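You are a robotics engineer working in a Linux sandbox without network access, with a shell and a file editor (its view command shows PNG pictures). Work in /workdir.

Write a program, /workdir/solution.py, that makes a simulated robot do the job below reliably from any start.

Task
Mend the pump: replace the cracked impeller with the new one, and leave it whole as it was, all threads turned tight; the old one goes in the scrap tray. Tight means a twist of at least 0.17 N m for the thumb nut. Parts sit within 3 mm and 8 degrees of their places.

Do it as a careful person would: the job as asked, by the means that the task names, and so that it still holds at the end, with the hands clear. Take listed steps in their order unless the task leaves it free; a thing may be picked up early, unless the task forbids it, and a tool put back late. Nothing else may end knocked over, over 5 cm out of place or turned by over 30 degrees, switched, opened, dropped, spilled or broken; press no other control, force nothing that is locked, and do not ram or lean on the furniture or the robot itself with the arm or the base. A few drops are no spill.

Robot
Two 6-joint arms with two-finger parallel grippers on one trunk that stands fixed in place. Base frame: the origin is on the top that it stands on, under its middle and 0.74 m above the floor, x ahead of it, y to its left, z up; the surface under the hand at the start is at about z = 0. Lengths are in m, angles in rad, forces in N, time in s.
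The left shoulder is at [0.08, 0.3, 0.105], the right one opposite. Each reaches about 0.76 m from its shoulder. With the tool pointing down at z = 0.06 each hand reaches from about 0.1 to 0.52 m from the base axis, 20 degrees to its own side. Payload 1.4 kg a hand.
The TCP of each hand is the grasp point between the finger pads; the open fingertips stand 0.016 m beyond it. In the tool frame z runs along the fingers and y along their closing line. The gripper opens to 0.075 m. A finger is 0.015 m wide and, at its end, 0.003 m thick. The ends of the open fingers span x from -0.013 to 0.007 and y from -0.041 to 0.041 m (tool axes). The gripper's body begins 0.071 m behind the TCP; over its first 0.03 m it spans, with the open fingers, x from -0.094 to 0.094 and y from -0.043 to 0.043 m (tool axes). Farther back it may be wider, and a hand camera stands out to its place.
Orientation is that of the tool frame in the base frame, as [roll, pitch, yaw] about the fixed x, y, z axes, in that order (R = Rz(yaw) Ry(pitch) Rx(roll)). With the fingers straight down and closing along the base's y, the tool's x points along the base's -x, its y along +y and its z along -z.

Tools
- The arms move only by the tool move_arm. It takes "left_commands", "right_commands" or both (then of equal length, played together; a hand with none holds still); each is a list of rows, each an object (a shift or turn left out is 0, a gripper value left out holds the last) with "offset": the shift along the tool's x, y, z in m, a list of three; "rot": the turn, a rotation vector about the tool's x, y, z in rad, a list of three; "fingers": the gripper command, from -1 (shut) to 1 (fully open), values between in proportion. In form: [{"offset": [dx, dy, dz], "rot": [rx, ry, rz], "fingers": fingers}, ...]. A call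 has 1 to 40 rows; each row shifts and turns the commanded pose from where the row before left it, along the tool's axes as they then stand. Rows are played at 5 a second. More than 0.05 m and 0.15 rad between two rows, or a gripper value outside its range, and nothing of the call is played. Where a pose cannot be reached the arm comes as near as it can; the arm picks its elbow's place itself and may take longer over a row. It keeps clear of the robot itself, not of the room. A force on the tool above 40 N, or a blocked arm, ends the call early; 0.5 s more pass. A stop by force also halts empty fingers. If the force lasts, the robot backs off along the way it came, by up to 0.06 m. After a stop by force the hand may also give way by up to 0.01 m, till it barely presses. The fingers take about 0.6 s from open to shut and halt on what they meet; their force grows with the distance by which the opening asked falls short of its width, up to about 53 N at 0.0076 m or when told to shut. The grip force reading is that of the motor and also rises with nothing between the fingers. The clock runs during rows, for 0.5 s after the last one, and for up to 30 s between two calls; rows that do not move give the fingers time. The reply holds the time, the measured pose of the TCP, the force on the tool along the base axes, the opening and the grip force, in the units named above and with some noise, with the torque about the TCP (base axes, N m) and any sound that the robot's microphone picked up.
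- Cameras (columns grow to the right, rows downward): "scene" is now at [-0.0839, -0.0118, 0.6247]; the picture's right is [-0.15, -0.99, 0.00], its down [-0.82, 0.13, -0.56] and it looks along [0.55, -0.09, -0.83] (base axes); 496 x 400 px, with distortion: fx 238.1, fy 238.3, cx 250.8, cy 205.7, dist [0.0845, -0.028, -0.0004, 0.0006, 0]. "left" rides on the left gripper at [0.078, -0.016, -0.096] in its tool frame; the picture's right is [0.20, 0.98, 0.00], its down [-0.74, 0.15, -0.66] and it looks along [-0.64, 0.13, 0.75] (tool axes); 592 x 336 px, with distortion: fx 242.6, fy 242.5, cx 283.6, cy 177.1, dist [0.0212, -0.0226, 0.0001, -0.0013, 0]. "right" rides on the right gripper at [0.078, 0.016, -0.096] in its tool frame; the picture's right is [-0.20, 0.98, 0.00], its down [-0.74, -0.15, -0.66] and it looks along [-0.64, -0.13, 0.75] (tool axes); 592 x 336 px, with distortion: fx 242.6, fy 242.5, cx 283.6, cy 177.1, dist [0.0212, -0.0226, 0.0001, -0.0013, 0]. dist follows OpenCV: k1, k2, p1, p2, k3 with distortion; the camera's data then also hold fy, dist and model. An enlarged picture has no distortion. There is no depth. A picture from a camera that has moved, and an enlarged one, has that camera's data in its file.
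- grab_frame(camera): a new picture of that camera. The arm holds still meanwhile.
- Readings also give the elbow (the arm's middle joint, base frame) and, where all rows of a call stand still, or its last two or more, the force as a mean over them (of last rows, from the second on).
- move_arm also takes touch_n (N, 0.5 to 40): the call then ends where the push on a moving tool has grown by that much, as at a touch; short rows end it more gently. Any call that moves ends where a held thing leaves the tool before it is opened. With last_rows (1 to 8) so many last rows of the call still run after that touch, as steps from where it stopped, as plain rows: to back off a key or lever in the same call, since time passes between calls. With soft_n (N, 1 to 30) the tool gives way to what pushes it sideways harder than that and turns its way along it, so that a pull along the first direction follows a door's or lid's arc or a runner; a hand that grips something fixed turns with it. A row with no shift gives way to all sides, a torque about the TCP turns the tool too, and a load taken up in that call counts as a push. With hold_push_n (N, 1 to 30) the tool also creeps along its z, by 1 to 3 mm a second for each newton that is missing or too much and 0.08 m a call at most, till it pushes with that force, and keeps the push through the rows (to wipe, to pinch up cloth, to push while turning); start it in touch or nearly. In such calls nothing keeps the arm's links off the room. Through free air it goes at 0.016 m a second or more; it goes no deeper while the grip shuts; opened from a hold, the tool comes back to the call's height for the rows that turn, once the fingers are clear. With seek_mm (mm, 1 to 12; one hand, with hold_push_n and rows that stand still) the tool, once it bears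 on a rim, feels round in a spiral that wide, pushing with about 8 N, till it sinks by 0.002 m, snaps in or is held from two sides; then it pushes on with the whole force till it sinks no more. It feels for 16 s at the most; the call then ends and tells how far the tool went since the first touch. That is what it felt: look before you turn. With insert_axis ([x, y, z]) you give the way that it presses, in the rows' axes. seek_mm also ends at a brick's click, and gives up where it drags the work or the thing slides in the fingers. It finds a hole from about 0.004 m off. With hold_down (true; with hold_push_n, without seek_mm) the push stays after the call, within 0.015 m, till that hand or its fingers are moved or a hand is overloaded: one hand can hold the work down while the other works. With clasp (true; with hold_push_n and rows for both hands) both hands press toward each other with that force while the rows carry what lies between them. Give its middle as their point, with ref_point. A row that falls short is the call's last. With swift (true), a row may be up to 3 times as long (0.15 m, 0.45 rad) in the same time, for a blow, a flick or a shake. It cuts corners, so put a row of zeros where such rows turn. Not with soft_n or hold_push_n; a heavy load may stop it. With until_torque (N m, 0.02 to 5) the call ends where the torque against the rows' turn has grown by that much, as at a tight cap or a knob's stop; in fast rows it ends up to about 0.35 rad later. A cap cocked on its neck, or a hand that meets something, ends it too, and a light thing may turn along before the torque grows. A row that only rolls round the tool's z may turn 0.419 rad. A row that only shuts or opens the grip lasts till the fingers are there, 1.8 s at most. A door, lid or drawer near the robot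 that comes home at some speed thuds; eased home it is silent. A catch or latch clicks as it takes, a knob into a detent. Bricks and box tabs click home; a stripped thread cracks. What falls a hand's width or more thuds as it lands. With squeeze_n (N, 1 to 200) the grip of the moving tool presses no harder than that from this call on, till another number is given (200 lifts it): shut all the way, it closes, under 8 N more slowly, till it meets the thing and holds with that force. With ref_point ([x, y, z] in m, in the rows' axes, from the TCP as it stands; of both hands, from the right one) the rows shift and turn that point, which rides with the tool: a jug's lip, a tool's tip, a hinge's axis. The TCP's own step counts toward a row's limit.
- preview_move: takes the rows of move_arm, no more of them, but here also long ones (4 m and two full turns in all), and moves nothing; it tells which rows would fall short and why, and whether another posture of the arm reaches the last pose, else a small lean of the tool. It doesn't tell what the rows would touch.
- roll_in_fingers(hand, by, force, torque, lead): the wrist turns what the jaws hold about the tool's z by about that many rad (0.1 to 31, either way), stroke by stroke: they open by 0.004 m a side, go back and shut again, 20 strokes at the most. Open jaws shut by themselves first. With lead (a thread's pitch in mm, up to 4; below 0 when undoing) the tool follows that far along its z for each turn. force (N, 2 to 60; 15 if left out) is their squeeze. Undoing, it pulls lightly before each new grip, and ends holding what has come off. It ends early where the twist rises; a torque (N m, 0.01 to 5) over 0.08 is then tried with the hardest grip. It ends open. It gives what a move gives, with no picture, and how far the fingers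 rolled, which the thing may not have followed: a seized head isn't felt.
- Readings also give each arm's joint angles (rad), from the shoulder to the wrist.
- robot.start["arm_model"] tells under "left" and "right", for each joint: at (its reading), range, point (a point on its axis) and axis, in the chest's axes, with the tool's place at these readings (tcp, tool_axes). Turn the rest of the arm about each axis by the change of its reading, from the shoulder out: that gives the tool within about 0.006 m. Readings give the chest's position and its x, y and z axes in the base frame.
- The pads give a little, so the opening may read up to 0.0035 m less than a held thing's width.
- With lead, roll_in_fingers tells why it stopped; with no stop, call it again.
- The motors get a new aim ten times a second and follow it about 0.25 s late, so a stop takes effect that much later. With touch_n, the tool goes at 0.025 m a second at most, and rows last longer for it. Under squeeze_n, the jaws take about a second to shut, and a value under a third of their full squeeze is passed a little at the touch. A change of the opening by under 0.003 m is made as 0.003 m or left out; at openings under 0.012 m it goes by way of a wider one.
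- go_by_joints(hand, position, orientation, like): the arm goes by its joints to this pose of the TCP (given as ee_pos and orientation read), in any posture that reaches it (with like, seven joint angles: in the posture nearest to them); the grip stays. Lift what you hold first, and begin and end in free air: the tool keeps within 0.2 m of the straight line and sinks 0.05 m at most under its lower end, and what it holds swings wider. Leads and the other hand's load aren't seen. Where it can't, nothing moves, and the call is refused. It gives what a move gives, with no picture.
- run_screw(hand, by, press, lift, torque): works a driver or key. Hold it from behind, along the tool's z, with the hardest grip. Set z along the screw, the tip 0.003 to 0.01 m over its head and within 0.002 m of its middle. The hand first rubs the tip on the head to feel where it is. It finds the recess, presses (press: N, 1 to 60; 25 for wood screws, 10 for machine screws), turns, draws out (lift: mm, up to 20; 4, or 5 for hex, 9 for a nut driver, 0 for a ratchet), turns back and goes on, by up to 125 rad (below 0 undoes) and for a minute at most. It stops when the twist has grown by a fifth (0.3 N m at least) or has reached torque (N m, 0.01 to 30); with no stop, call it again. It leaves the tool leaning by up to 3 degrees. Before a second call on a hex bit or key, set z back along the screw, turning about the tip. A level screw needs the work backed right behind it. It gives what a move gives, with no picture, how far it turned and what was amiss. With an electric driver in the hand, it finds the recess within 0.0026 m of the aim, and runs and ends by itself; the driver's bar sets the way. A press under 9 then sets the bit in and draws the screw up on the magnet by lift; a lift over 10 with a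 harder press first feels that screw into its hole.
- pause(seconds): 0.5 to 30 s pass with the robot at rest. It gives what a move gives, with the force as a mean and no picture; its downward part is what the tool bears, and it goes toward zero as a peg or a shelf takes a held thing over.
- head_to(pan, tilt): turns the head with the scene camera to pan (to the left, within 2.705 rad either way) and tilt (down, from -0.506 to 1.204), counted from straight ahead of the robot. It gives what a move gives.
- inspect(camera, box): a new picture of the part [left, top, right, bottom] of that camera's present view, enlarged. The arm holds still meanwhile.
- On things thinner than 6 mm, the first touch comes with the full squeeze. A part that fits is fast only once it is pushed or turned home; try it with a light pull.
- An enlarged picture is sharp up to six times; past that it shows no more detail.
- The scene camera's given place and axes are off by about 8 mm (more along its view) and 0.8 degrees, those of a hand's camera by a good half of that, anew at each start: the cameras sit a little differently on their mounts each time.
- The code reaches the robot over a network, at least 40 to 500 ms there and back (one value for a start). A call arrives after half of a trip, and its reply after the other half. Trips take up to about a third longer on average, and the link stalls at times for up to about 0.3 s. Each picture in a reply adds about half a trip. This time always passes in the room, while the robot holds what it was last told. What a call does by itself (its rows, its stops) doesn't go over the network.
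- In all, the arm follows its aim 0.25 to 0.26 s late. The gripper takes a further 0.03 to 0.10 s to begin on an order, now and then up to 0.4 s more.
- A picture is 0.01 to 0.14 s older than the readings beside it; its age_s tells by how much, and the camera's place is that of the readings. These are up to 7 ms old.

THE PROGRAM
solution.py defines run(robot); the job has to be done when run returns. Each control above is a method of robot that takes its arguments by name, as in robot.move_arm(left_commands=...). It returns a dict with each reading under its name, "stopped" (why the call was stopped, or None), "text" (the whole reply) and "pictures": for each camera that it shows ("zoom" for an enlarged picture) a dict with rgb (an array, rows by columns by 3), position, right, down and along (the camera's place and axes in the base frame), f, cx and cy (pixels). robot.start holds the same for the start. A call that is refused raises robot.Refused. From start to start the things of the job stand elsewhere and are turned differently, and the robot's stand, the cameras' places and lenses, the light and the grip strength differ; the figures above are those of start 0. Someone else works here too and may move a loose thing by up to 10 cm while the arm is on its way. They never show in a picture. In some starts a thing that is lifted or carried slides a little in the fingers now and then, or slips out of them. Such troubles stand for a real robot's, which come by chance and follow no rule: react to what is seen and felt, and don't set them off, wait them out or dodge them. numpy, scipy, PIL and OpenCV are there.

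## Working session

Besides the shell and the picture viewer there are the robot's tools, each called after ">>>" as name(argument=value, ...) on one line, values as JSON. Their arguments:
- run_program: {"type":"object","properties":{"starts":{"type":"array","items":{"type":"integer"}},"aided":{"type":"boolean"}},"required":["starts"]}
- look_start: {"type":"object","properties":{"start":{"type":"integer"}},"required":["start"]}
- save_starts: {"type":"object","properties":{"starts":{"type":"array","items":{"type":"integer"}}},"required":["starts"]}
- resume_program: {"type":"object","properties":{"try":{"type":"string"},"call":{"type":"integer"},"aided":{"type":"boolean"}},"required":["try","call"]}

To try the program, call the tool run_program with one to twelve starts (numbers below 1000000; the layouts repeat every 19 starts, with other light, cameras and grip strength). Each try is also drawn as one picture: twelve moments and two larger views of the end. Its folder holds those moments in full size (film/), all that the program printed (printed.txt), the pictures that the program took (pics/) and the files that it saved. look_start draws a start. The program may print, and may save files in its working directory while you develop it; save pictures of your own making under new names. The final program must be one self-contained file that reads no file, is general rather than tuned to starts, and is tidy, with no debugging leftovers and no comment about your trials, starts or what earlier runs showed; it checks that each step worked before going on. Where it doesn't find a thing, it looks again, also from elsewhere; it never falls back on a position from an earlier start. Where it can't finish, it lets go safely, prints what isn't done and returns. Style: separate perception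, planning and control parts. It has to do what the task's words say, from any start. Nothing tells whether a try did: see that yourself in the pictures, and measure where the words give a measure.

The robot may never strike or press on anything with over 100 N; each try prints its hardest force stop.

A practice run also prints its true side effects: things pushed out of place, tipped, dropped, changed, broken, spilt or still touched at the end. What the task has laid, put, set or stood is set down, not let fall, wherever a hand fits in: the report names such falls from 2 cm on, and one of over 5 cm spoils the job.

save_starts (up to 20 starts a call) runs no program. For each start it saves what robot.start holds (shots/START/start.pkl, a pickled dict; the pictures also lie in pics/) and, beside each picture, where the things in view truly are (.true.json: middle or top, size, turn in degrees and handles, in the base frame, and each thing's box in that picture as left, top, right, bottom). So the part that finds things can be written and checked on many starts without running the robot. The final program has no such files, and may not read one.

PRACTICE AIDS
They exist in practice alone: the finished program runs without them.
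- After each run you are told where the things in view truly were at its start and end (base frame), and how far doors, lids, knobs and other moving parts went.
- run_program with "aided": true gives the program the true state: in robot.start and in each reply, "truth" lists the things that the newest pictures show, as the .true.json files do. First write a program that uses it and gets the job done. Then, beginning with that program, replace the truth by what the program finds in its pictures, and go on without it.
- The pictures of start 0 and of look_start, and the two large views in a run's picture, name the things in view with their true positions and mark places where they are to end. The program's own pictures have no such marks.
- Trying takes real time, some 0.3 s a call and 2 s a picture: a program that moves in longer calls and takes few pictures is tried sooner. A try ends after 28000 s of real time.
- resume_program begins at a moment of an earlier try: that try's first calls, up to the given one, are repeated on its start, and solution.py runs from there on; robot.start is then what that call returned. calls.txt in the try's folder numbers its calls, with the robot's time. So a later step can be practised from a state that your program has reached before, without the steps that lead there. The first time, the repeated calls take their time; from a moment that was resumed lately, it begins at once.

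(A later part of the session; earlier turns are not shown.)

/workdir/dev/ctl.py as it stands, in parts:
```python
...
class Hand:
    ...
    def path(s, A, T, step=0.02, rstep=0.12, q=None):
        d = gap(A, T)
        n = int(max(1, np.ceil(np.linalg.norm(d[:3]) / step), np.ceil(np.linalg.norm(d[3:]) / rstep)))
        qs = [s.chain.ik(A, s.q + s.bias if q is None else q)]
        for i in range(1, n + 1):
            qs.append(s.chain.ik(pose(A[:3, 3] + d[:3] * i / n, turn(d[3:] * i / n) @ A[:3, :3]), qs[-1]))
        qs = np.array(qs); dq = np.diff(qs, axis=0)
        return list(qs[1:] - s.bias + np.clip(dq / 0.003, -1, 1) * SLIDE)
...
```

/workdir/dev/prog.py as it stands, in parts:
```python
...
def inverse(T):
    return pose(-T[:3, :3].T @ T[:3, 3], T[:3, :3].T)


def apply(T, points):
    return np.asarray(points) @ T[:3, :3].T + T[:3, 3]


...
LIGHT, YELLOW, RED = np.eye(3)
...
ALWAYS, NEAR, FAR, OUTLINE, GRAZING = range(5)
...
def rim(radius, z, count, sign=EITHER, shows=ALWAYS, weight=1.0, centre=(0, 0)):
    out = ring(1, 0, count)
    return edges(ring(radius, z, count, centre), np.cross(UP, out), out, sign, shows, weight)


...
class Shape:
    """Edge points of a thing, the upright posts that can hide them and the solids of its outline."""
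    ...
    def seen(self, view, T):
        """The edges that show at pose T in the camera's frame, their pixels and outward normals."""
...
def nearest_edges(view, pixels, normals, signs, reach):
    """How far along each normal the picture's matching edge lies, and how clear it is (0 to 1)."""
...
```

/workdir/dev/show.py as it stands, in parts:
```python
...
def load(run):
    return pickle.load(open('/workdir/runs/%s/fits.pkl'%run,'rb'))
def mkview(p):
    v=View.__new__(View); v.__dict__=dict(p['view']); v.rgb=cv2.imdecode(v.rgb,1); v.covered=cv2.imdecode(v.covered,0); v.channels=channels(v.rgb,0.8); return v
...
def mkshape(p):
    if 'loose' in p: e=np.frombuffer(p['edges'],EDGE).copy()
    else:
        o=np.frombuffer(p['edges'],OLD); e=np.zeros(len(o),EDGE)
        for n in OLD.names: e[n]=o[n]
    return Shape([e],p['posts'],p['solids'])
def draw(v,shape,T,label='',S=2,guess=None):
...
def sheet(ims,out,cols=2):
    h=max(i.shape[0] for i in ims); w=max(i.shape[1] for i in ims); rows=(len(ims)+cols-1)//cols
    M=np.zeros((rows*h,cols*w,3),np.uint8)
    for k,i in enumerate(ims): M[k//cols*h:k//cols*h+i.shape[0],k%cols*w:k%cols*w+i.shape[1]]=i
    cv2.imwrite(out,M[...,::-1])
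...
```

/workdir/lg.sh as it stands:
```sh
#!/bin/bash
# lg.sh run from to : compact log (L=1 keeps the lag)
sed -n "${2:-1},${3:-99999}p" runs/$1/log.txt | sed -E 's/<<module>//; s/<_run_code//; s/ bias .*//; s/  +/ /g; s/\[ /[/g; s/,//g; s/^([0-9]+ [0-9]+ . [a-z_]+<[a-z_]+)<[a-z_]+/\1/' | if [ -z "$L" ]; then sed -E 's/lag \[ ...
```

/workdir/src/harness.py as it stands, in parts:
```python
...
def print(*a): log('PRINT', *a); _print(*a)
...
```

>>> run_program(starts=[0,2,3,5,6,8,9,10,12,13,14,15], aided=true)

```text
start 0: the program ran to its end; ended at 612 s after 412 calls; force stops 0; side effects: ip cover is still touched; picture: runs/029_start0/film.png
truly, at the start (base frame, m): new impeller middle [0.19, 0.096, 0.019], turned 63.0 degrees; pump cover middle [0.33, -0.048, 0.085], turned -90.0 degrees; thumb nut middle [0.371, -0.048, 0.084], turned -90.0 degrees; thumb nut middle [0.309, -0.012, 0.084], turned -90.0 degrees; thumb nut middle [0.31, -0.084, 0.084], turned -90.0 degrees; scrap top [0.282, -0.261, 0.004], turned -67.0 degrees; scrap tray middle [0.282, -0.261, 0.014], turned -67.0 degrees; pump leaflet middle [0.601, -0.173, 0.133], turned -90.0 degrees
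truly, at the end (base frame, m): pump cover middle [0.328, -0.047, 0.105], turned -89.0 degrees; thumb nut middle [0.202, -0.044, 0.008], turned 178.0 degrees; thumb nut middle [0.218, -0.104, 0.008], turned -22.0 degrees; thumb nut middle [0.218, 0.016, 0.008], turned -56.0 degrees; cracked impeller middle [0.284, -0.261, 0.023], turned -58.0 degrees; scrap top [0.282, -0.261, 0.004], turned -67.0 degrees; scrap tray middle [0.282, -0.261, 0.014], turned -67.0 degrees; pump leaflet middle [0.601, -0.173, 0.133], turned -90.0 degrees
the pump was not recognised from the hand; trying again
the pump was not recognised from the hand; trying again
the pump was not recognised from the hand; trying again
the pump was not recognised from the hand; trying again
step 7 rip(arm, self.sight_pump(arm))
                          ~~~~~~~~~~~~~~~^^^^^
  File "solution.py", line 1199, in sight_pump
    raise Trouble("the pump was not recognised from the hand")
<run_path>.Trouble: the pump was not recognised from the hand

start 2: the program ran to its end; ended at 1004 s after 537 calls; force stops 0; side effects: none; picture: runs/029_start2/film.png
truly, at the start (base frame, m): new impeller middle [0.173, 0.142, 0.019], turned -7.0 degrees; pump cover middle [0.33, 0.052, 0.085], turned -90.0 degrees; thumb nut middle [0.371, 0.052, 0.084], turned -90.0 degrees; thumb nut middle [0.309, 0.088, 0.084], turned -90.0 degrees; thumb nut middle [0.31, 0.016, 0.084], turned -90.0 degrees; scrap top [0.28, -0.129, 0.004], turned -96.0 degrees; scrap tray middle [0.28, -0.129, 0.014], turned -96.0 degrees; pump leaflet middle [0.605, 0.144, 0.133], turned -91.0 degrees
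truly, at the end (base frame, m): pump cover middle [0.33, 0.052, 0.085], turned -89.0 degrees; thumb nut middle [0.371, 0.052, 0.084], turned 2.0 degrees; thumb nut middle [0.309, 0.088, 0.084], turned 51.0 degrees; thumb nut middle [0.31, 0.016, 0.084], turned -7.0 degrees; cracked impeller middle [0.279, -0.128, 0.023], turned 141.0 degrees; scrap top [0.28, -0.13, 0.004], turned -96.0 degrees; scrap tray middle [0.28, -0.13, 0.014], turned -96.0 degrees; pump leaflet middle [0.605, 0.144, 0.133], turned -91.0 degrees

start 3: the program ran to its end; ended at 872 s after 533 calls; force stops 0; side effects: none; picture: runs/029_start3/film.png
truly, at the start (base frame, m): new impeller middle [0.23, 0.26, 0.019], turned -157.0 degrees; pump cover middle [0.23, 0.052, 0.085], turned -90.0 degrees; thumb nut middle [0.271, 0.052, 0.084], turned -90.0 degrees; thumb nut middle [0.209, 0.088, 0.084], turned -90.0 degrees; thumb nut middle [0.21, 0.016, 0.084], turned -90.0 degrees; scrap top [0.251, -0.146, 0.004], turned -105.0 degrees; scrap tray middle [0.251, -0.146, 0.014], turned -105.0 degrees; pump leaflet middle [0.488, -0.061, 0.133], turned -102.0 degrees
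truly, at the end (base frame, m): pump cover middle [0.23, 0.052, 0.085], turned -90.0 degrees; thumb nut middle [0.271, 0.052, 0.084], turned 9.0 degrees; thumb nut middle [0.21, 0.088, 0.084], turned 3.0 degrees; thumb nut middle [0.21, 0.016, 0.084], turned 5.0 degrees; cracked impeller middle [0.251, -0.146, 0.023], turned -28.0 degrees; scrap top [0.251, -0.146, 0.004], turned -105.0 degrees; scrap tray middle [0.251, -0.146, 0.014], turned -105.0 degrees; pump leaflet middle [0.488, -0.061, 0.133], turned -102.0 degrees

start 5: the program ran to its end; ended at 381 s after 230 calls; force stops 0; side effects: none; picture: runs/029_start5/film.png
truly, at the start (base frame, m): new impeller middle [0.296, 0.134, 0.019], turned 179.0 degrees; pump cover middle [0.28, -0.048, 0.085], turned -90.0 degrees; thumb nut middle [0.321, -0.048, 0.084], turned -90.0 degrees; thumb nut middle [0.259, -0.012, 0.084], turned -90.0 degrees; thumb nut middle [0.26, -0.084, 0.084], turned -90.0 degrees; scrap top [0.229, -0.256, 0.004], turned -64.0 degrees; pump leaflet middle [0.509, -0.126, 0.133], turned -78.0 degrees; scrap tray middle [0.229, -0.256, 0.014], turned -64.0 degrees
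truly, at the end (base frame, m): new impeller middle [0.296, 0.134, 0.019], turned 179.0 degrees; pump cover middle [0.28, -0.048, 0.085], turned -91.0 degrees; thumb nut middle [0.158, -0.047, 0.008], turned -44.0 degrees; thumb nut middle [0.159, -0.121, 0.008], turned -53.0 degrees; thumb nut middle [0.159, 0.028, 0.008], turned -47.0 degrees; scrap top [0.229, -0.256, 0.004], turned -64.0 degrees; scrap tray middle [0.229, -0.256, 0.014], turned -64.0 degrees; pump leaflet middle [0.509, -0.126, 0.133], turned -78.0 degrees
the cover slipped out of the fingers; trying again
step 4 ump
    self.sight_pump(arm, span=0.035)
    ~~~~~~~~~~~~~~~^^^^^^^^^^^^^^^^^
  File "solution.py", line 1199, in sight_pump
    raise Trouble("the pump was not recognised from the hand")
<run_path>.Trouble: the pump was not recognised from the hand

start 6: the program ran to its end; ended at 940 s after 563 calls; force stops 0; side effects: none; picture: runs/029_start6/film.png
truly, at the start (base frame, m): new impeller middle [0.22, 0.118, 0.019], turned -64.0 degrees; pump cover middle [0.33, 0.002, 0.085], turned -90.0 degrees; thumb nut middle [0.371, 0.002, 0.084], turned -90.0 degrees; thumb nut middle [0.309, 0.038, 0.084], turned -90.0 degrees; thumb nut middle [0.31, -0.034, 0.084], turned -90.0 degrees; scrap top [0.271, -0.19, 0.004], turned -59.0 degrees; scrap tray middle [0.271, -0.19, 0.014], turned -59.0 degrees; pump leaflet middle [0.566, 0.015, 0.133], turned -99.0 degrees
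truly, at the end (base frame, m): pump cover middle [0.329, 0.002, 0.085], turned -90.0 degrees; thumb nut middle [0.371, 0.002, 0.084], turned 33.0 degrees; thumb nut middle [0.31, 0.038, 0.084], turned 56.0 degrees; thumb nut middle [0.31, -0.034, 0.084], turned 10.0 degrees; cracked impeller middle [0.273, -0.189, 0.023], turned -24.0 degrees; scrap top [0.272, -0.19, 0.004], turned -59.0 degrees; scrap tray middle [0.272, -0.19, 0.014], turned -59.0 degrees; pump leaflet middle [0.566, 0.015, 0.133], turned -99.0 degrees
the thumb nut 2 is no longer where it stood; trying again
the thumb nut 3 slipped out of the fingers; trying again

start 8: the program ran to its end; ended at 1339 s after 745 calls; force stops 0; side effects: none; picture: runs/029_start8/film.png
truly, at the start (base frame, m): new impeller middle [0.25, 0.2, 0.019], turned 31.0 degrees; pump cover middle [0.33, 0.052, 0.085], turned -90.0 degrees; thumb nut middle [0.371, 0.052, 0.084], turned -90.0 degrees; thumb nut middle [0.309, 0.088, 0.084], turned -90.0 degrees; thumb nut middle [0.31, 0.016, 0.084], turned -90.0 degrees; scrap top [0.309, -0.185, 0.004], turned -105.0 degrees; scrap tray middle [0.309, -0.185, 0.014], turned -105.0 degrees; pump leaflet middle [0.521, -0.073, 0.133], turned -96.0 degrees
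truly, at the end (base frame, m): pump cover middle [0.331, 0.052, 0.085], turned -90.0 degrees; thumb nut middle [0.371, 0.052, 0.084], turned 4.0 degrees; thumb nut middle [0.309, 0.088, 0.084], turned 0.0 degrees; thumb nut middle [0.309, 0.016, 0.084], turned -25.0 degrees; cracked impeller middle [0.309, -0.186, 0.023], turned 134.0 degrees; scrap top [0.309, -0.185, 0.004], turned -105.0 degrees; scrap tray middle [0.309, -0.185, 0.014], turned -105.0 degrees; pump leaflet middle [0.521, -0.073, 0.133], turned -96.0 degrees
the thumb nut 3 does not run down its stud; trying again
the thumb nut 3 does not run down its stud; trying again
the thumb nut 3 slipped out of the fingers; trying again

start 9: the program ran to its end; ended at 942 s after 547 calls; force stops 0; side effects: none; picture: runs/029_start9/film.png
truly, at the start (base frame, m): new impeller middle [0.359, 0.207, 0.019], turned 80.0 degrees; pump cover middle [0.28, 0.052, 0.085], turned -90.0 degrees; thumb nut middle [0.321, 0.052, 0.084], turned -90.0 degrees; thumb nut middle [0.259, 0.088, 0.084], turned -90.0 degrees; thumb nut middle [0.26, 0.016, 0.084], turned -90.0 degrees; scrap top [0.144, -0.093, 0.004], turned -101.0 degrees; pump leaflet middle [0.568, 0.093, 0.133], turned -88.0 degrees; scrap tray middle [0.144, -0.093, 0.014], turned -101.0 degrees
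truly, at the end (base frame, m): new impeller middle [0.28, 0.052, 0.069], turned 90.0 degrees; pump cover middle [0.28, 0.053, 0.085], turned -90.0 degrees; thumb nut middle [0.321, 0.052, 0.084], turned 8.0 degrees; thumb nut middle [0.26, 0.088, 0.084], turned -1.0 degrees; thumb nut middle [0.26, 0.016, 0.084], turned 4.0 degrees; cracked impeller middle [0.144, -0.092, 0.023], turned -120.0 degrees; scrap top [0.144, -0.093, 0.004], turned -101.0 degrees; pump leaflet middle [0.568, 0.093, 0.133], turned -88.0 degrees; scrap tray middle [0.144, -0.093, 0.014], turned -101.0 degrees
the thumb nut 2 is no longer where it stood; trying again

start 10: the program ran to its end; ended at 796 s after 412 calls; force stops 0; side effects: ip cover is still touched; picture: runs/029_start10/film.png
truly, at the start (base frame, m): new impeller middle [0.287, 0.192, 0.019], turned 144.0 degrees; pump cover middle [0.33, 0.052, 0.085], turned -90.0 degrees; thumb nut middle [0.371, 0.052, 0.084], turned -90.0 degrees; thumb nut middle [0.309, 0.088, 0.084], turned -90.0 degrees; thumb nut middle [0.31, 0.016, 0.084], turned -90.0 degrees; scrap top [0.23, -0.159, 0.004], turned -67.0 degrees; pump leaflet middle [0.523, 0.147, 0.133], turned -94.0 degrees; scrap tray middle [0.23, -0.159, 0.014], turned -67.0 degrees
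truly, at the end (base frame, m): new impeller middle [0.33, 0.052, 0.069], turned 90.0 degrees; pump cover middle [0.328, 0.052, 0.105], turned -90.0 degrees; thumb nut middle [0.209, 0.051, 0.008], turned -112.0 degrees; thumb nut middle [0.225, -0.006, 0.008], turned -120.0 degrees; thumb nut middle [0.208, 0.13, 0.008], turned -89.0 degrees; cracked impeller middle [0.23, -0.159, 0.023], turned 57.0 degrees; scrap top [0.23, -0.159, 0.004], turned -67.0 degrees; pump leaflet middle [0.523, 0.147, 0.133], turned -94.0 degrees; scrap tray middle [0.23, -0.159, 0.014], turned -67.0 degrees
the pump was not recognised from the hand; trying again
the pump was not recognised from the hand; trying again
the pump was not recognised from the hand; trying again
the pump was not recognised from the hand; trying again
step 7 rip(arm, self.sight_pump(arm))
                          ~~~~~~~~~~~~~~~^^^^^
  File "solution.py", line 1199, in sight_pump
    raise Trouble("the pump was not recognised from the hand")
<run_path>.Trouble: the pump was not recognised from the hand

start 12: the program ran to its end; ended at 875 s after 559 calls; force stops 0; side effects: none; picture: runs/029_start12/film.png
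truly, at the start (base frame, m): new impeller middle [0.232, 0.062, 0.019], turned 178.0 degrees; pump cover middle [0.23, -0.098, 0.085], turned -90.0 degrees; thumb nut middle [0.271, -0.098, 0.084], turned -90.0 degrees; thumb nut middle [0.209, -0.062, 0.084], turned -90.0 degrees; thumb nut middle [0.21, -0.134, 0.084], turned -90.0 degrees; scrap top [0.259, -0.335, 0.004], turned -74.0 degrees; scrap tray middle [0.259, -0.335, 0.014], turned -74.0 degrees; pump leaflet middle [0.468, -0.198, 0.133], turned -98.0 degrees
truly, at the end (base frame, m): pump cover middle [0.231, -0.098, 0.085], turned -90.0 degrees; thumb nut middle [0.271, -0.098, 0.084], turned 6.0 degrees; thumb nut middle [0.21, -0.062, 0.084], turned 2.0 degrees; thumb nut middle [0.21, -0.134, 0.084], turned 6.0 degrees; cracked impeller middle [0.259, -0.335, 0.023], turned -149.0 degrees; scrap top [0.259, -0.335, 0.004], turned -74.0 degrees; scrap tray middle [0.259, -0.335, 0.014], turned -74.0 degrees; pump leaflet middle [0.468, -0.198, 0.133], turned -98.0 degrees
the new impeller is no longer where it stood; trying again

start 13: the program ran to its end; ended at 986 s after 553 calls; force stops 0; side effects: none; picture: runs/029_start13/film.png
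truly, at the start (base frame, m): new impeller middle [0.197, 0.198, 0.019], turned -48.0 degrees; pump cover middle [0.33, -0.048, 0.085], turned -90.0 degrees; thumb nut middle [0.371, -0.048, 0.084], turned -90.0 degrees; thumb nut middle [0.309, -0.012, 0.084], turned -90.0 degrees; thumb nut middle [0.31, -0.084, 0.084], turned -90.0 degrees; scrap top [0.305, -0.292, 0.004], turned -118.0 degrees; scrap tray middle [0.305, -0.292, 0.014], turned -118.0 degrees; pump leaflet middle [0.561, -0.084, 0.133], turned -100.0 degrees
truly, at the end (base frame, m): pump cover middle [0.33, -0.048, 0.085], turned -89.0 degrees; thumb nut middle [0.371, -0.048, 0.084], turned 26.0 degrees; thumb nut middle [0.309, -0.012, 0.084], turned 4.0 degrees; thumb nut middle [0.309, -0.084, 0.084], turned 7.0 degrees; cracked impeller middle [0.304, -0.293, 0.023], turned -66.0 degrees; scrap top [0.305, -0.292, 0.004], turned -118.0 degrees; scrap tray middle [0.305, -0.292, 0.014], turned -118.0 degrees; pump leaflet middle [0.561, -0.084, 0.133], turned -100.0 degrees

start 14: the program ran to its end; ended at 373 s after 324 calls; force stops 0; side effects: none; picture: runs/029_start14/film.png
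truly, at the start (base frame, m): new impeller middle [0.251, 0.176, 0.019], turned 28.0 degrees; pump cover middle [0.33, -0.048, 0.085], turned -90.0 degrees; thumb nut middle [0.371, -0.048, 0.084], turned -90.0 degrees; thumb nut middle [0.309, -0.012, 0.084], turned -90.0 degrees; thumb nut middle [0.31, -0.084, 0.084], turned -90.0 degrees; scrap top [0.24, -0.238, 0.004], turned -102.0 degrees; scrap tray middle [0.24, -0.238, 0.014], turned -102.0 degrees; pump leaflet middle [0.532, 0.06, 0.133], turned -90.0 degrees
truly, at the end (base frame, m): new impeller middle [0.251, 0.176, 0.019], turned 28.0 degrees; pump cover middle [0.33, -0.048, 0.085], turned -90.0 degrees; thumb nut middle [0.212, -0.047, 0.008], turned -166.0 degrees; thumb nut middle [0.219, 0.036, 0.01], turned -57.0 degrees; thumb nut middle [0.31, -0.084, 0.084], turned -90.0 degrees; scrap top [0.24, -0.238, 0.004], turned -102.0 degrees; scrap tray middle [0.24, -0.238, 0.014], turned -102.0 degrees; pump leaflet middle [0.532, 0.06, 0.133], turned -90.0 degrees
the thumb nut 2 slipped out of the fingers; trying again
step 2 line 1726, in carry_out
    self.search(lost.thing, lost.arm)
    ~~~~~~~~~~~^^^^^^^^^^^^^^^^^^^^^^
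  File "solution.py", line 1326, in search
    raise Trouble(f"the {thing.name} cannot be found")
<run_path>.Trouble: the thumb nut 2 cannot be found

start 15: the program ran to its end; ended at 899 s after 541 calls; force stops 0; side effects: none; picture: runs/029_start15/film.png
truly, at the start (base frame, m): new impeller middle [0.218, 0.215, 0.019], turned -125.0 degrees; pump cover middle [0.23, 0.052, 0.085], turned -90.0 degrees; thumb nut middle [0.271, 0.052, 0.084], turned -90.0 degrees; thumb nut middle [0.209, 0.088, 0.084], turned -90.0 degrees; thumb nut middle [0.21, 0.016, 0.084], turned -90.0 degrees; scrap top [0.164, -0.137, 0.004], turned -65.0 degrees; scrap tray middle [0.164, -0.137, 0.014], turned -65.0 degrees; pump leaflet middle [0.446, -0.077, 0.133], turned -101.0 degrees
truly, at the end (base frame, m): pump cover middle [0.229, 0.051, 0.085], turned -90.0 degrees; thumb nut middle [0.271, 0.052, 0.084], turned 17.0 degrees; thumb nut middle [0.21, 0.088, 0.084], turned 8.0 degrees; thumb nut middle [0.21, 0.016, 0.084], turned 22.0 degrees; cracked impeller middle [0.166, -0.139, 0.023], turned -76.0 degrees; scrap top [0.164, -0.137, 0.004], turned -65.0 degrees; scrap tray middle [0.164, -0.137, 0.014], turned -65.0 degrees; pump leaflet middle [0.446, -0.077, 0.133], turned -101.0 degrees
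```

```bash
cd /workdir; for s in 0 10; do a=$(grep -n "=== STEP 7" runs/029_start$s/log.txt | cut -d: -f1); W=150 ./lg.sh 029_start$s $((a+8)) $((a+42)) | grep -v " T "; echo; done
```

```text
283 458 r move<grip [407.3 -213.1 23.8] [0.2 0.0] roll -0.00 f [0.9 0.6 0.6] mz 0.01 w 0.0465
284 460 r shut<close_on [407.1 -212.5 23.8] [0.1 -0.1] roll -0.00 f [0.0 0.3 0.8] mz -0.01 w 0.0252
285 461 r move<pick_up [404.7 -213.3 34.7] [-0.6 -0.3] roll -0.00 f [-0.3 0.0 -4.4] mz -0.01 w 0.0252 part [403.8 -213.6 10.6]
287 465 r travel<mate [331.4 -19.2 125.9] [-0.1 1.4] roll 0.89 f [-0.2 -0.3 -2.9] mz -0.03 w 0.0252 part [331.4 -19.3 101.7]
 fit 60 sight_pump<hover<mate 0.95 189 at [339.5 -52.2 0.5] by [3.1 -2.8 0.5] [-0.2 -0.3 -0.2] 0.0s
 corrected [-2.6 2.3 -0.4] [0.2 0.3 0.2]
 fit 61 regard_grip<hover<mate 0.83 130 at [328.7 -16.5 100.4] by [-0.0 0.4 -0.9] [0.1 -0.1 0.3] 0.0s
 fit 62 regard_grip<hover<mate 0.83 130 at [328.7 -16.5 100.4] by [0.0 -0.0 0.0] [-0.0 0.0 -0.2] 0.0s
289 468 r move<hover [335.7 -50.1 117.9] [0.0 1.0] roll 0.95 f [0.3 0.9 -3.3] mz 0.0 w 0.0252 part [335.8 -50.0 92.7]
290 469 r settle<hover [336.5 -48.8 117.7] [0.3 1.2] roll 0.94 f [-0.2 1.4 -2.7] mz -0.05 w 0.0252 part [336.7 -48.6 92.6]
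 fit 63 sight_pump<hover<mate 0.68 33 at [336.6 -49.1 1.2] by [0.2 0.3 1.2] [0.2 -0.0 -0.2] 0.0s
 fit 64 sight_pump<hover<mate 0.69 31 at [336.9 -48.8 2.5] by [0.5 0.6 2.5] [0.6 -0.0 -0.5] 0.1s
 fit 65 sight_pump<hover<mate 0.70 33 at [336.9 -48.7 2.8] by [0.5 0.7 2.8] [0.7 -0.1 -0.6] 0.1s
PRINT the pump was not recognised from the hand; trying again
295 475 r travel<carry_over [423.0 -227.8 46.9] [1.0 -0.1] roll 0.01 f [0.1 0.0 -2.7] mz 0.03 w 0.0252 part [423.2 -228.0 21.8]
 fit 66 regard_grip<set_down<put_aside 0.84 150 at [422.6 -228.0 22.6] by [-0.5 -0.0 0.8] [0.0 0.1 -0.1] 0.1s
 fit 67 regard_grip<set_down<put_aside 0.84 150 at [422.6 -228.0 22.6] by [-0.0 -0.0 0.0] [0.0 0.0 -0.2] 0.0s
297 477 r move<set_down [419.7 -224.5 25.5] [0.1 0.5] roll 0.00 f [4.0 -0.1 -3.1] mz 0.01 w 0.0252 part [419.0 -224.4 1.2]
298 478 r slide<set_down [420.2 -225.9 24.2] [0.2 0.4] roll 0.00 f [3.1 1.9 0.7] mz -0.02 w 0.0252 part [419.5 -225.8 -0.1]
299 479 r slide<set_down [419.9 -225.0 23.8] [0.2 0.4] roll 0.00 f [0.9 0.4 2.2] mz 0.03 w 0.0252 part [419.2 -224.9 -0.5]
300 481 r slide<set_down [420.2 -225.8 23.2] [0.3 0.4] roll 0.00 f [-0.4 -1.0 4.9] mz -0.02 w 0.0252 part [419.5 -225.8 -1.1]
301 481 r relax<slide [419.8 -225.8 24.1] [0.3 0.4] roll 0.00 f [2.1 1.5 -1.9] mz -0.03 w 0.0252 part [419.1 -225.8 -0.2]
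302 483 r let_go<release [419.9 -225.8 23.7] [0.3 0.3] roll 0.00 f [-1.6 0.2 0.8] mz -0.01 w 0.0462
303 484 r move<release [418.3 -226.0 51.2] [-0.1 -0.0] roll 0.00 f [0.9 0.2 -1.4] mz 0.01 w 0.0462
 fit 68 regard<set_down<put_aside 0.76 183 at [419.0 -225.2 0.1] by [-0.1 0.6 0.3] [-0.2 0.1 -0.0] 0.1s

285 585 l move<grip [150.3 -43.3 27.0] [-0.0 -0.1] roll 0.00 f [-0.4 -0.1 1.3] mz 0.02 w 0.0462
286 587 l shut<close_on [149.9 -43.1 27.3] [-0.1 -0.0] roll -0.00 f [-0.6 1.2 0.4] mz 0.0 w 0.0253
287 588 l move<pick_up [149.5 -43.2 38.5] [-0.2 0.5] roll -0.00 f [-0.1 0.0 -4.1] mz -0.01 w 0.0253 part [149.6 -44.0 13.4]
289 594 l travel<mate [330.9 32.6 124.1] [0.1 0.2] roll -0.89 f [-2.4 2.8 -3.9] mz -0.02 w 0.0253 part [330.9 31.7 99.0]
 fit 58 sight_pump<hover<mate 0.92 153 at [333.9 58.8 0.6] by [-0.1 0.6 0.6] [0.1 -0.1 -0.0] 0.0s
 corrected [0.3 -0.4 -0.6] [-0.1 0.1 0.0]
 fit 59 regard_grip<hover<mate 0.78 131 at [331.2 31.4 98.7] by [0.0 0.1 0.2] [0.1 -0.1 -0.1] 0.0s
 fit 60 regard_grip<hover<mate 0.78 131 at [331.2 31.4 98.7] by [-0.0 -0.0 -0.0] [-0.0 -0.0 -0.1] 0.0s
291 597 l move<hover [334.3 59.1 117.3] [0.3 -0.2] roll -0.95 f [2.9 -3.0 -1.0] mz 0.02 w 0.0253 part [334.4 58.2 92.4]
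 fit 61 sight_pump<hover<mate 0.57 24 at [335.0 58.6 1.5] by [1.0 0.3 1.5] [-0.1 -0.2 0.1] 0.0s
 fit 62 sight_pump<hover<mate 0.55 23 at [335.2 58.4 2.0] by [1.2 0.1 2.0] [-0.1 -0.4 0.3] 0.1s
 fit 63 sight_pump<hover<mate 0.59 24 at [335.5 57.9 2.2] by [1.4 -0.4 2.2] [-0.3 -0.5 0.7] 0.1s
PRINT the pump was not recognised from the hand; trying again
296 606 l travel<carry_over [330.5 243.8 44.1] [0.3 0.5] roll -0.01 f [-1.1 -0.2 -3.6] mz 0.03 w 0.0253 part [331.5 243.8 19.3]
 fit 64 regard_grip<set_down<put_aside 0.79 147 at [330.7 243.6 20.5] by [-0.8 -0.2 1.1] [-0.4 0.2 -0.1] 0.0s
 fit 65 regard_grip<set_down<put_aside 0.79 147 at [330.7 243.6 20.5] by [-0.0 0.0 0.0] [-0.0 -0.0 -0.1] 0.0s
298 609 l move<set_down [329.6 240.2 26.8] [0.0 0.2] roll -0.00 f [0.4 0.0 -1.5] mz -0.01 w 0.0253 part [329.7 239.9 3.1]
299 611 l slide<set_down [329.6 240.5 23.1] [-0.3 0.4] roll 0.00 f [0.4 -0.1 -0.2] mz -0.02 w 0.0253 part [329.5 240.3 -0.6]
300 612 l slide<set_down [329.9 240.3 22.9] [-0.2 0.4] roll 0.00 f [2.1 0.6 1.7] mz 0.01 w 0.0253 part [329.9 240.1 -0.8]
301 614 l slide<set_down [329.9 240.4 22.5] [-0.1 0.3] roll 0.00 f [2.1 -0.1 5.8] mz 0.06 w 0.0253 part [329.9 240.2 -1.2]
302 615 l relax<slide [329.2 241.2 23.0] [-0.3 0.4] roll 0.00 f [-1.5 0.7 -2.7] mz 0.01 w 0.0253 part [329.1 241.0 -0.7]
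303 617 l let_go<release [329.7 241.0 22.8] [-0.2 0.4] roll 0.00 f [0.2 0.7 -0.2] mz 0.01 w 0.0462
304 618 l move<release [328.1 241.0 50.2] [-0.3 0.1] roll 0.00 f [0.2 -1.0 -0.8] mz 0.02 w 0.0462
 fit 66 regard<set_down<put_aside 0.73 182 at [329.3 241.3 -0.7] by [0.1 0.3 0.1] [0.1 0.6 0.1] 0.1s
 fit 67 regard<set_down<put_aside 0.73 182 at [329.2 241.3 -0.6] by [-0.0 0.0 0.1] [0.0 0.1 -0.2] 0.0s
307 623 l travel<pick_up [327.6 242.1 60.9] [-0.2 -0.0] roll -0.00 f [-0.2 -0.3 -1.0] mz 0.01 w 0.0462
```

```bash
cd /workdir; cat > /tmp/sh2.py <<'E'
import sys
sys.path.insert(0,'/workdir/dev')
from show import *
ims=[]
for a in sys.argv[1:]:
    run,ks=a.split(':'); P=load(run)
    for k in map(int,ks.split(',')):
        p=P[k]; v=mkview(p); sh=mkshape(p)
        ims.append(draw(v,sh,p['fit'],'%s %d %s %.2f'%(run,k,p['tag'][:16],p['support']),S=1.2))
sheet(ims,'/tmp/a.png',2)
E
cp /tmp/sh2.py dev/sh2.py; python dev/sh2.py 029_start0:60,63 029_start10:58,61; grep -h -A3 "=== STEP 7" runs/02[89]_*/log.txt >/dev/null; for r in runs/02[89]_*; do echo -n "${r:5} "; awk '/=== STEP 7/{f=1} /=== STEP 8/{f=0} f&&/sight_pump<hover/{printf "%s/%s ",$4,$5}' $r/log.txt | cut -c1-100; echo; done | grep -v '^$'
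```

```text
028_start1 0.86/139 0.72/55 
028_start11 0.78/201 0.81/61 
028_start16 0.87/169 0.74/57 
028_start18 0.86/152 0.79/57 0.79/54 
028_start4 0.89/187 0.78/57 
028_start7 0.87/193 0.82/60 0.82/62 
029_start0 0.95/189 0.68/33 0.69/31 0.70/33 0.92/179 0.58/35 0.71/32 0.72/34 0.93/186 0.67/34 0.73/34 0.74/36 0
029_start10 0.92/153 0.57/24 0.55/23 0.59/24 0.95/179 0.56/24 0.59/24 0.59/24 0.93/167 0.48/23 0.54/22 0.60/23 0
029_start12 0.92/203 0.64/56 0.60/46 
029_start13 0.89/187 0.73/62 
029_start14 
029_start15 0.89/162 0.71/58 
029_start2 0.88/154 0.80/54 
029_start3 0.91/125 0.66/54 
029_start5 
029_start6 0.90/156 0.74/54 
029_start8 0.88/178 0.78/59 0.76/60 
029_start9 0.90/170 0.73/55 0.69/60 
```

View /tmp/a.png

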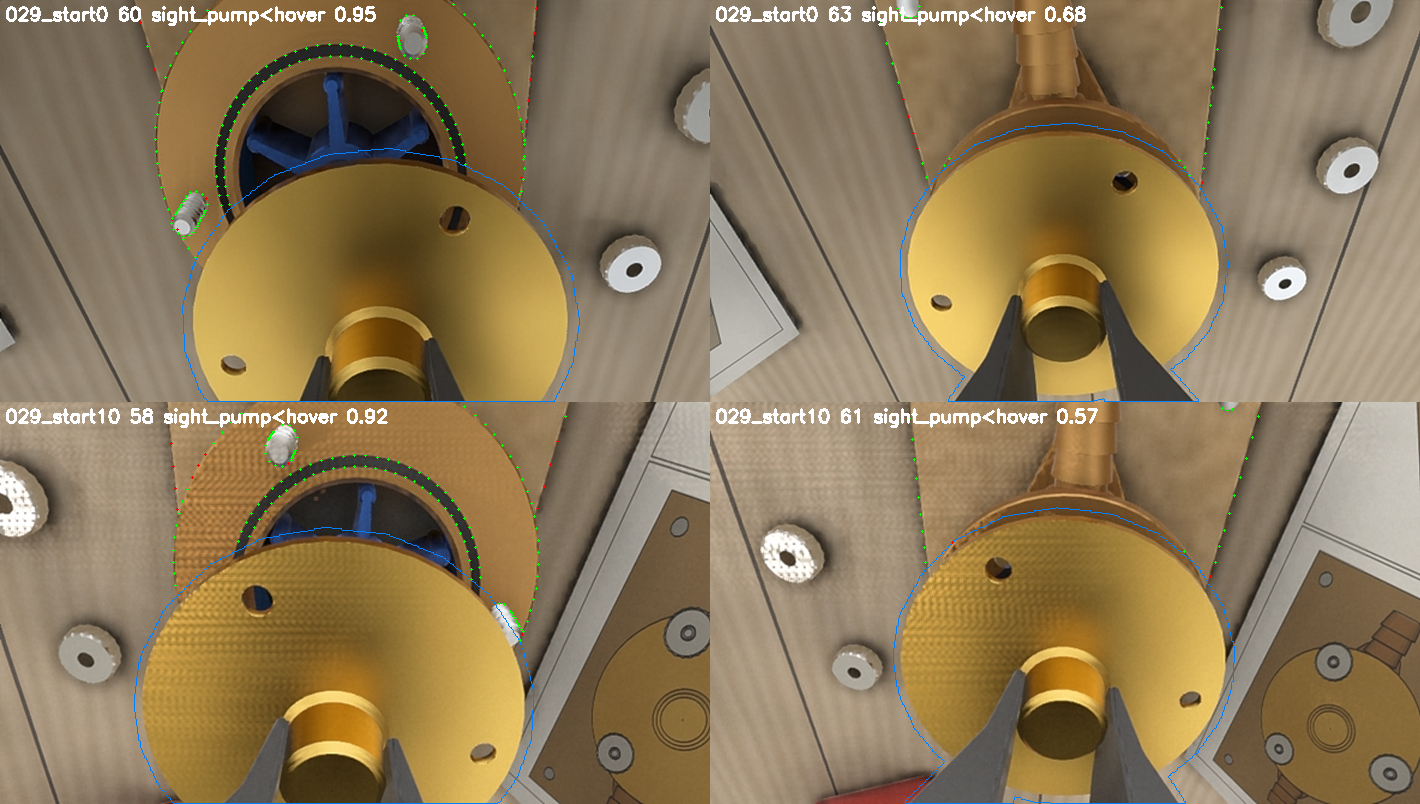

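```bash
cd /workdir; cat > /tmp/an4.py <<'E'
import sys
sys.path.insert(0,'/workdir/dev')
from show import *
import prog
res={}
for run in ['029_start0','029_start10','029_start2','029_start3','029_start12','028_start4','028_start7']:
    P=load(run); ps=[p for p in P if p['tag'].startswith('sight_pump') and p['support']>.7][::4]
    rows=[]
    for p in ps:
        v=mkview(p); sh=mkshape(p); T=inverse(v.pose)@p['fit']
        s=Shape([rim(0.05,0.06,100,YELLOW,NEAR)],[q for q in sh.posts if q[4]<0.02])
        e,px,n=s.seen(v,T)
        if len(e)<8: continue
        for sg,nm in ((YELLOW,'Y'),(-LIGHT,'-L'),(RED,'R')):
            off,cl=nearest_edges(v,px,n,np.tile(sg,(len(e),1)),4)
            d=apply(T,e['at'])[:,2]/v.f*1000
            rows.append((nm,np.median(off*d),np.mean(cl),np.mean(cl*(np.abs(off-np.median(off))<1)),len(e)))
    for nm in ('Y','-L','R'):
        r=np.array([x[1:] for x in rows if x[0]==nm]); print(run,nm,len(r),'off mm %.2f +- %.2f clarity %.2f agree %.2f n %d'%(np.median(r[:,0]),r[:,0].std(),*r[:,1:].mean(0)))
E
python /tmp/an4.py
```

```text
029_start0 Y 6 off mm -0.59 +- 0.09 clarity 0.49 agree 0.26 n 27
029_start0 -L 6 off mm -0.35 +- 0.22 clarity 0.32 agree 0.13 n 27
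029_start0 R 6 off mm -0.52 +- 0.21 clarity 0.62 agree 0.38 n 27
029_start10 Y 3 off mm -0.48 +- 0.06 clarity 0.32 agree 0.11 n 26
029_start10 -L 3 off mm -0.09 +- 0.09 clarity 0.40 agree 0.16 n 26
029_start10 R 3 off mm -0.75 +- 0.18 clarity 0.47 agree 0.19 n 26
029_start2 Y 8 off mm -0.40 +- 0.22 clarity 0.39 agree 0.11 n 25
029_start2 -L 8 off mm 0.02 +- 0.21 clarity 0.31 agree 0.14 n 25
029_start2 R 8 off mm -0.40 +- 0.37 clarity 0.49 agree 0.20 n 25
029_start3 Y 7 off mm -0.54 +- 0.33 clarity 0.32 agree 0.12 n 23
029_start3 -L 7 off mm -0.04 +- 0.25 clarity 0.25 agree 0.11 n 23
029_start3 R 7 off mm -0.82 +- 0.27 clarity 0.46 agree 0.22 n 23
029_start12 Y 7 off mm -0.81 +- 0.31 clarity 0.35 agree 0.16 n 26
029_start12 -L 7 off mm -0.08 +- 0.28 clarity 0.28 agree 0.09 n 26
029_start12 R 7 off mm -0.67 +- 0.31 clarity 0.47 agree 0.26 n 26
028_start4 Y 8 off mm -0.20 +- 0.13 clarity 0.36 agree 0.15 n 25
028_start4 -L 8 off mm 0.06 +- 0.15 clarity 0.30 agree 0.13 n 25
028_start4 R 8 off mm -0.24 +- 0.33 clarity 0.45 agree 0.20 n 25
028_start7 Y 8 off mm -0.40 +- 0.29 clarity 0.32 agree 0.13 n 27
028_start7 -L 8 off mm -0.11 +- 0.20 clarity 0.29 agree 0.11 n 27
028_start7 R 8 off mm -0.55 +- 0.23 clarity 0.42 agree 0.16 n 27
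```

```bash
cd /workdir; n=$(grep -n "PRINT" runs/029_start5/log.txt | head -1 | cut -d: -f1); W=170 ./lg.sh 029_start5 $((n-14)) $((n+50)) | grep -v "^ *File\|^ *\^\|~~"
```

```text
 T pump cover (0.281 -0.048 0.099) -90.0 0
182 329 r slide<draw_out [284.2 -46.5 111.6] [-0.1 -0.0] roll -0.00 f [-1.7 -1.5 -4.0] mz 0.02 w 0.0252 part [284.2 -46.5 86.9]
 T pump cover (0.281 -0.048 0.102) -90.0 0
183 331 r slide<draw_out [284.9 -46.6 114.9] [-0.0 0.1] roll 0.00 f [-1.6 -1.6 -2.9] mz -0.05 w 0.0252 part [284.9 -46.6 90.2]
 T pump cover (0.281 -0.048 0.104) -90.0 0
184 332 r slide<draw_out [284.3 -46.4 117.1] [-0.0 0.1] roll -0.00 f [-1.8 -1.2 -4.5] mz 0.02 w 0.0252 part [284.3 -46.3 92.4]
185 333 r slide<draw_out [284.5 -46.5 117.1] [-0.0 0.1] roll 0.00 f [-1.2 -1.5 -4.3] mz 0.03 w 0.0252 part [284.5 -46.4 92.4]
 T pump cover (0.28 -0.049 0.108) -90.0 0
186 334 r slide<draw_out [283.0 -47.8 120.6] [-0.2 -0.2] roll -0.00 f [-0.2 -1.0 -3.7] mz 0.01 w 0.0252 part [282.9 -47.8 95.9]
187 335 r relax<slide [283.1 -47.0 120.7] [-0.1 -0.1] roll 0.00 f [1.6 0.4 -3.6] mz 0.0 w 0.0252 part [283.1 -47.0 96.0]
 T pump cover (0.281 -0.048 0.108) -90.0 0
 T pump cover (0.28 -0.048 0.085) -91.0 0
!! 189 move_arm stopped in row 5 (right hand): the held thing left the tool; the commanded pose is now the measured one stopped in row 5 (right hand): the held thing left
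190 340 r travel<carry_over [308.5 -101.0 132.6] [0.2 0.1] roll -0.00 f [-0.5 0.8 -0.2] mz 0.02 w 0.0
PRINT the cover slipped out of the fingers; trying again
191 341 r let_go<free_hands [308.4 -101.0 132.6] [0.2 0.1] roll -0.00 f [-0.5 -0.3 0.1] mz -0.02 w 0.0341
192 342 r move<free_hands [308.5 -101.9 157.3] [0.3 0.1] roll 0.00 f [-1.4 -0.7 -1.4] mz -0.01 w 0.0341
195 346 r travel<go_home [395.0 -293.8 125.0] [-1.1 0.5] roll -0.02 f [0.3 1.2 0.5] mz 0.0 w 0.0341
 fit 37 spot<search 0.08 199 at [241.7 -252.6 4.0] by [-8.1 -11.6 -0.0] [-0.0 0.0 0.0] 0.1s
 fit 38 spot<search 0.09 147 at [293.0 24.8 15.0] by [-0.5 -9.3 0.0] [-0.0 -0.0 4.1] 0.1s
200 351 r travel<lookouts [288.5 -59.2 134.3] [0.0 -0.2] roll 0.01 f [-2.0 -2.3 -1.3] mz 0.01 w 0.0341
 fit 39 spot<search 0.13 144 at [296.3 -100.7 9.6] by [-9.9 -7.0 -5.4] [-0.9 0.0 -4.7] 0.4s
 fit 40 spot<search 0.04 152 at [241.9 -10.1 9.5] by [-14.4 -10.1 -5.5] [-0.7 2.7 0.7] 0.2s
205 355 r travel<lookouts [288.5 -180.0 135.1] [0.0 -0.0] roll -0.01 f [1.8 1.6 1.4] mz 0.02 w 0.0341
 fit 41 spot<search 0.04 133 at [257.8 -236.0 1.7] by [1.5 9.0 -2.3] [-0.2 -0.0 -3.1] 0.2s
209 359 r travel<lookouts [408.7 -58.3 134.2] [0.6 0.8] roll -1.91 f [-0.7 0.6 0.9] mz -0.02 w 0.0341
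 fit 42 spot<search 0.15 114 at [270.2 -92.2 18.7] by [0.2 7.8 3.7] [-1.1 -0.6 -79.1] 0.1s
213 362 r travel<lookouts [410.7 -182.0 134.7] [0.1 -0.3] roll -1.14 f [2.6 0.3 1.2] mz -0.03 w 0.0341
 fit 43 spot<search 0.08 199 at [248.3 -270.1 -0.4] by [-21.7 -0.1 -4.4] [4.7 0.4 2.3] 0.3s
217 366 r travel<lookouts [168.6 -59.2 134.4] [-0.6 0.3] roll -0.01 f [1.4 1.6 2.1] mz 0.0 w 0.0341
 fit 44 spot<search 0.15 184 at [286.6 -98.2 10.2] by [-18.4 -4.5 -4.8] [-3.7 3.5 -1.6] 0.2s
221 370 r travel<lookouts [170.8 -180.1 135.2] [0.3 -0.1] roll 0.01 f [0.1 3.0 1.1] mz -0.03 w 0.0341
 fit 45 find_camera<meet_pump<lookouts 0.84 146 at [395.5 293.7 118.8] by [-2.7 -1.9 4.7] [-0.4 0.0 -0.2] 0.3s
225 374 r travel<go_home [396.2 -294.7 124.8] [-0.7 0.5] roll -0.02 f [-0.6 0.1 1.0] mz 0.03 w 0.0341
227 379 l travel<meet_pump [260.0 -13.7 144.9] [0.2 -0.1] roll 1.14 f [-3.4 4.9 -3.1] mz -0.02 w 0.075
 fit 46 sight_pump<meet_pump<lookouts 0.22 338 at [275.2 -66.0 10.4] by [-9.5 -19.8 10.4] [-3.4 -1.6 -2.6] 0.5s
 fit 47 sight_pump<meet_pump<lookouts 0.19 333 at [273.9 -65.7 10.8] by [-10.7 -19.5 10.8] [-3.1 -0.5 -2.4] 0.4s
 fit 48 sight_pump<meet_pump<lookouts 0.27 338 at [275.4 -65.1 6.7] by [-9.3 -18.9 6.7] [-2.6 -1.6 -2.8] 0.5s
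Traceback (most recent call last):
<run_path>.Trouble: the pump was not recognised from the hand
```

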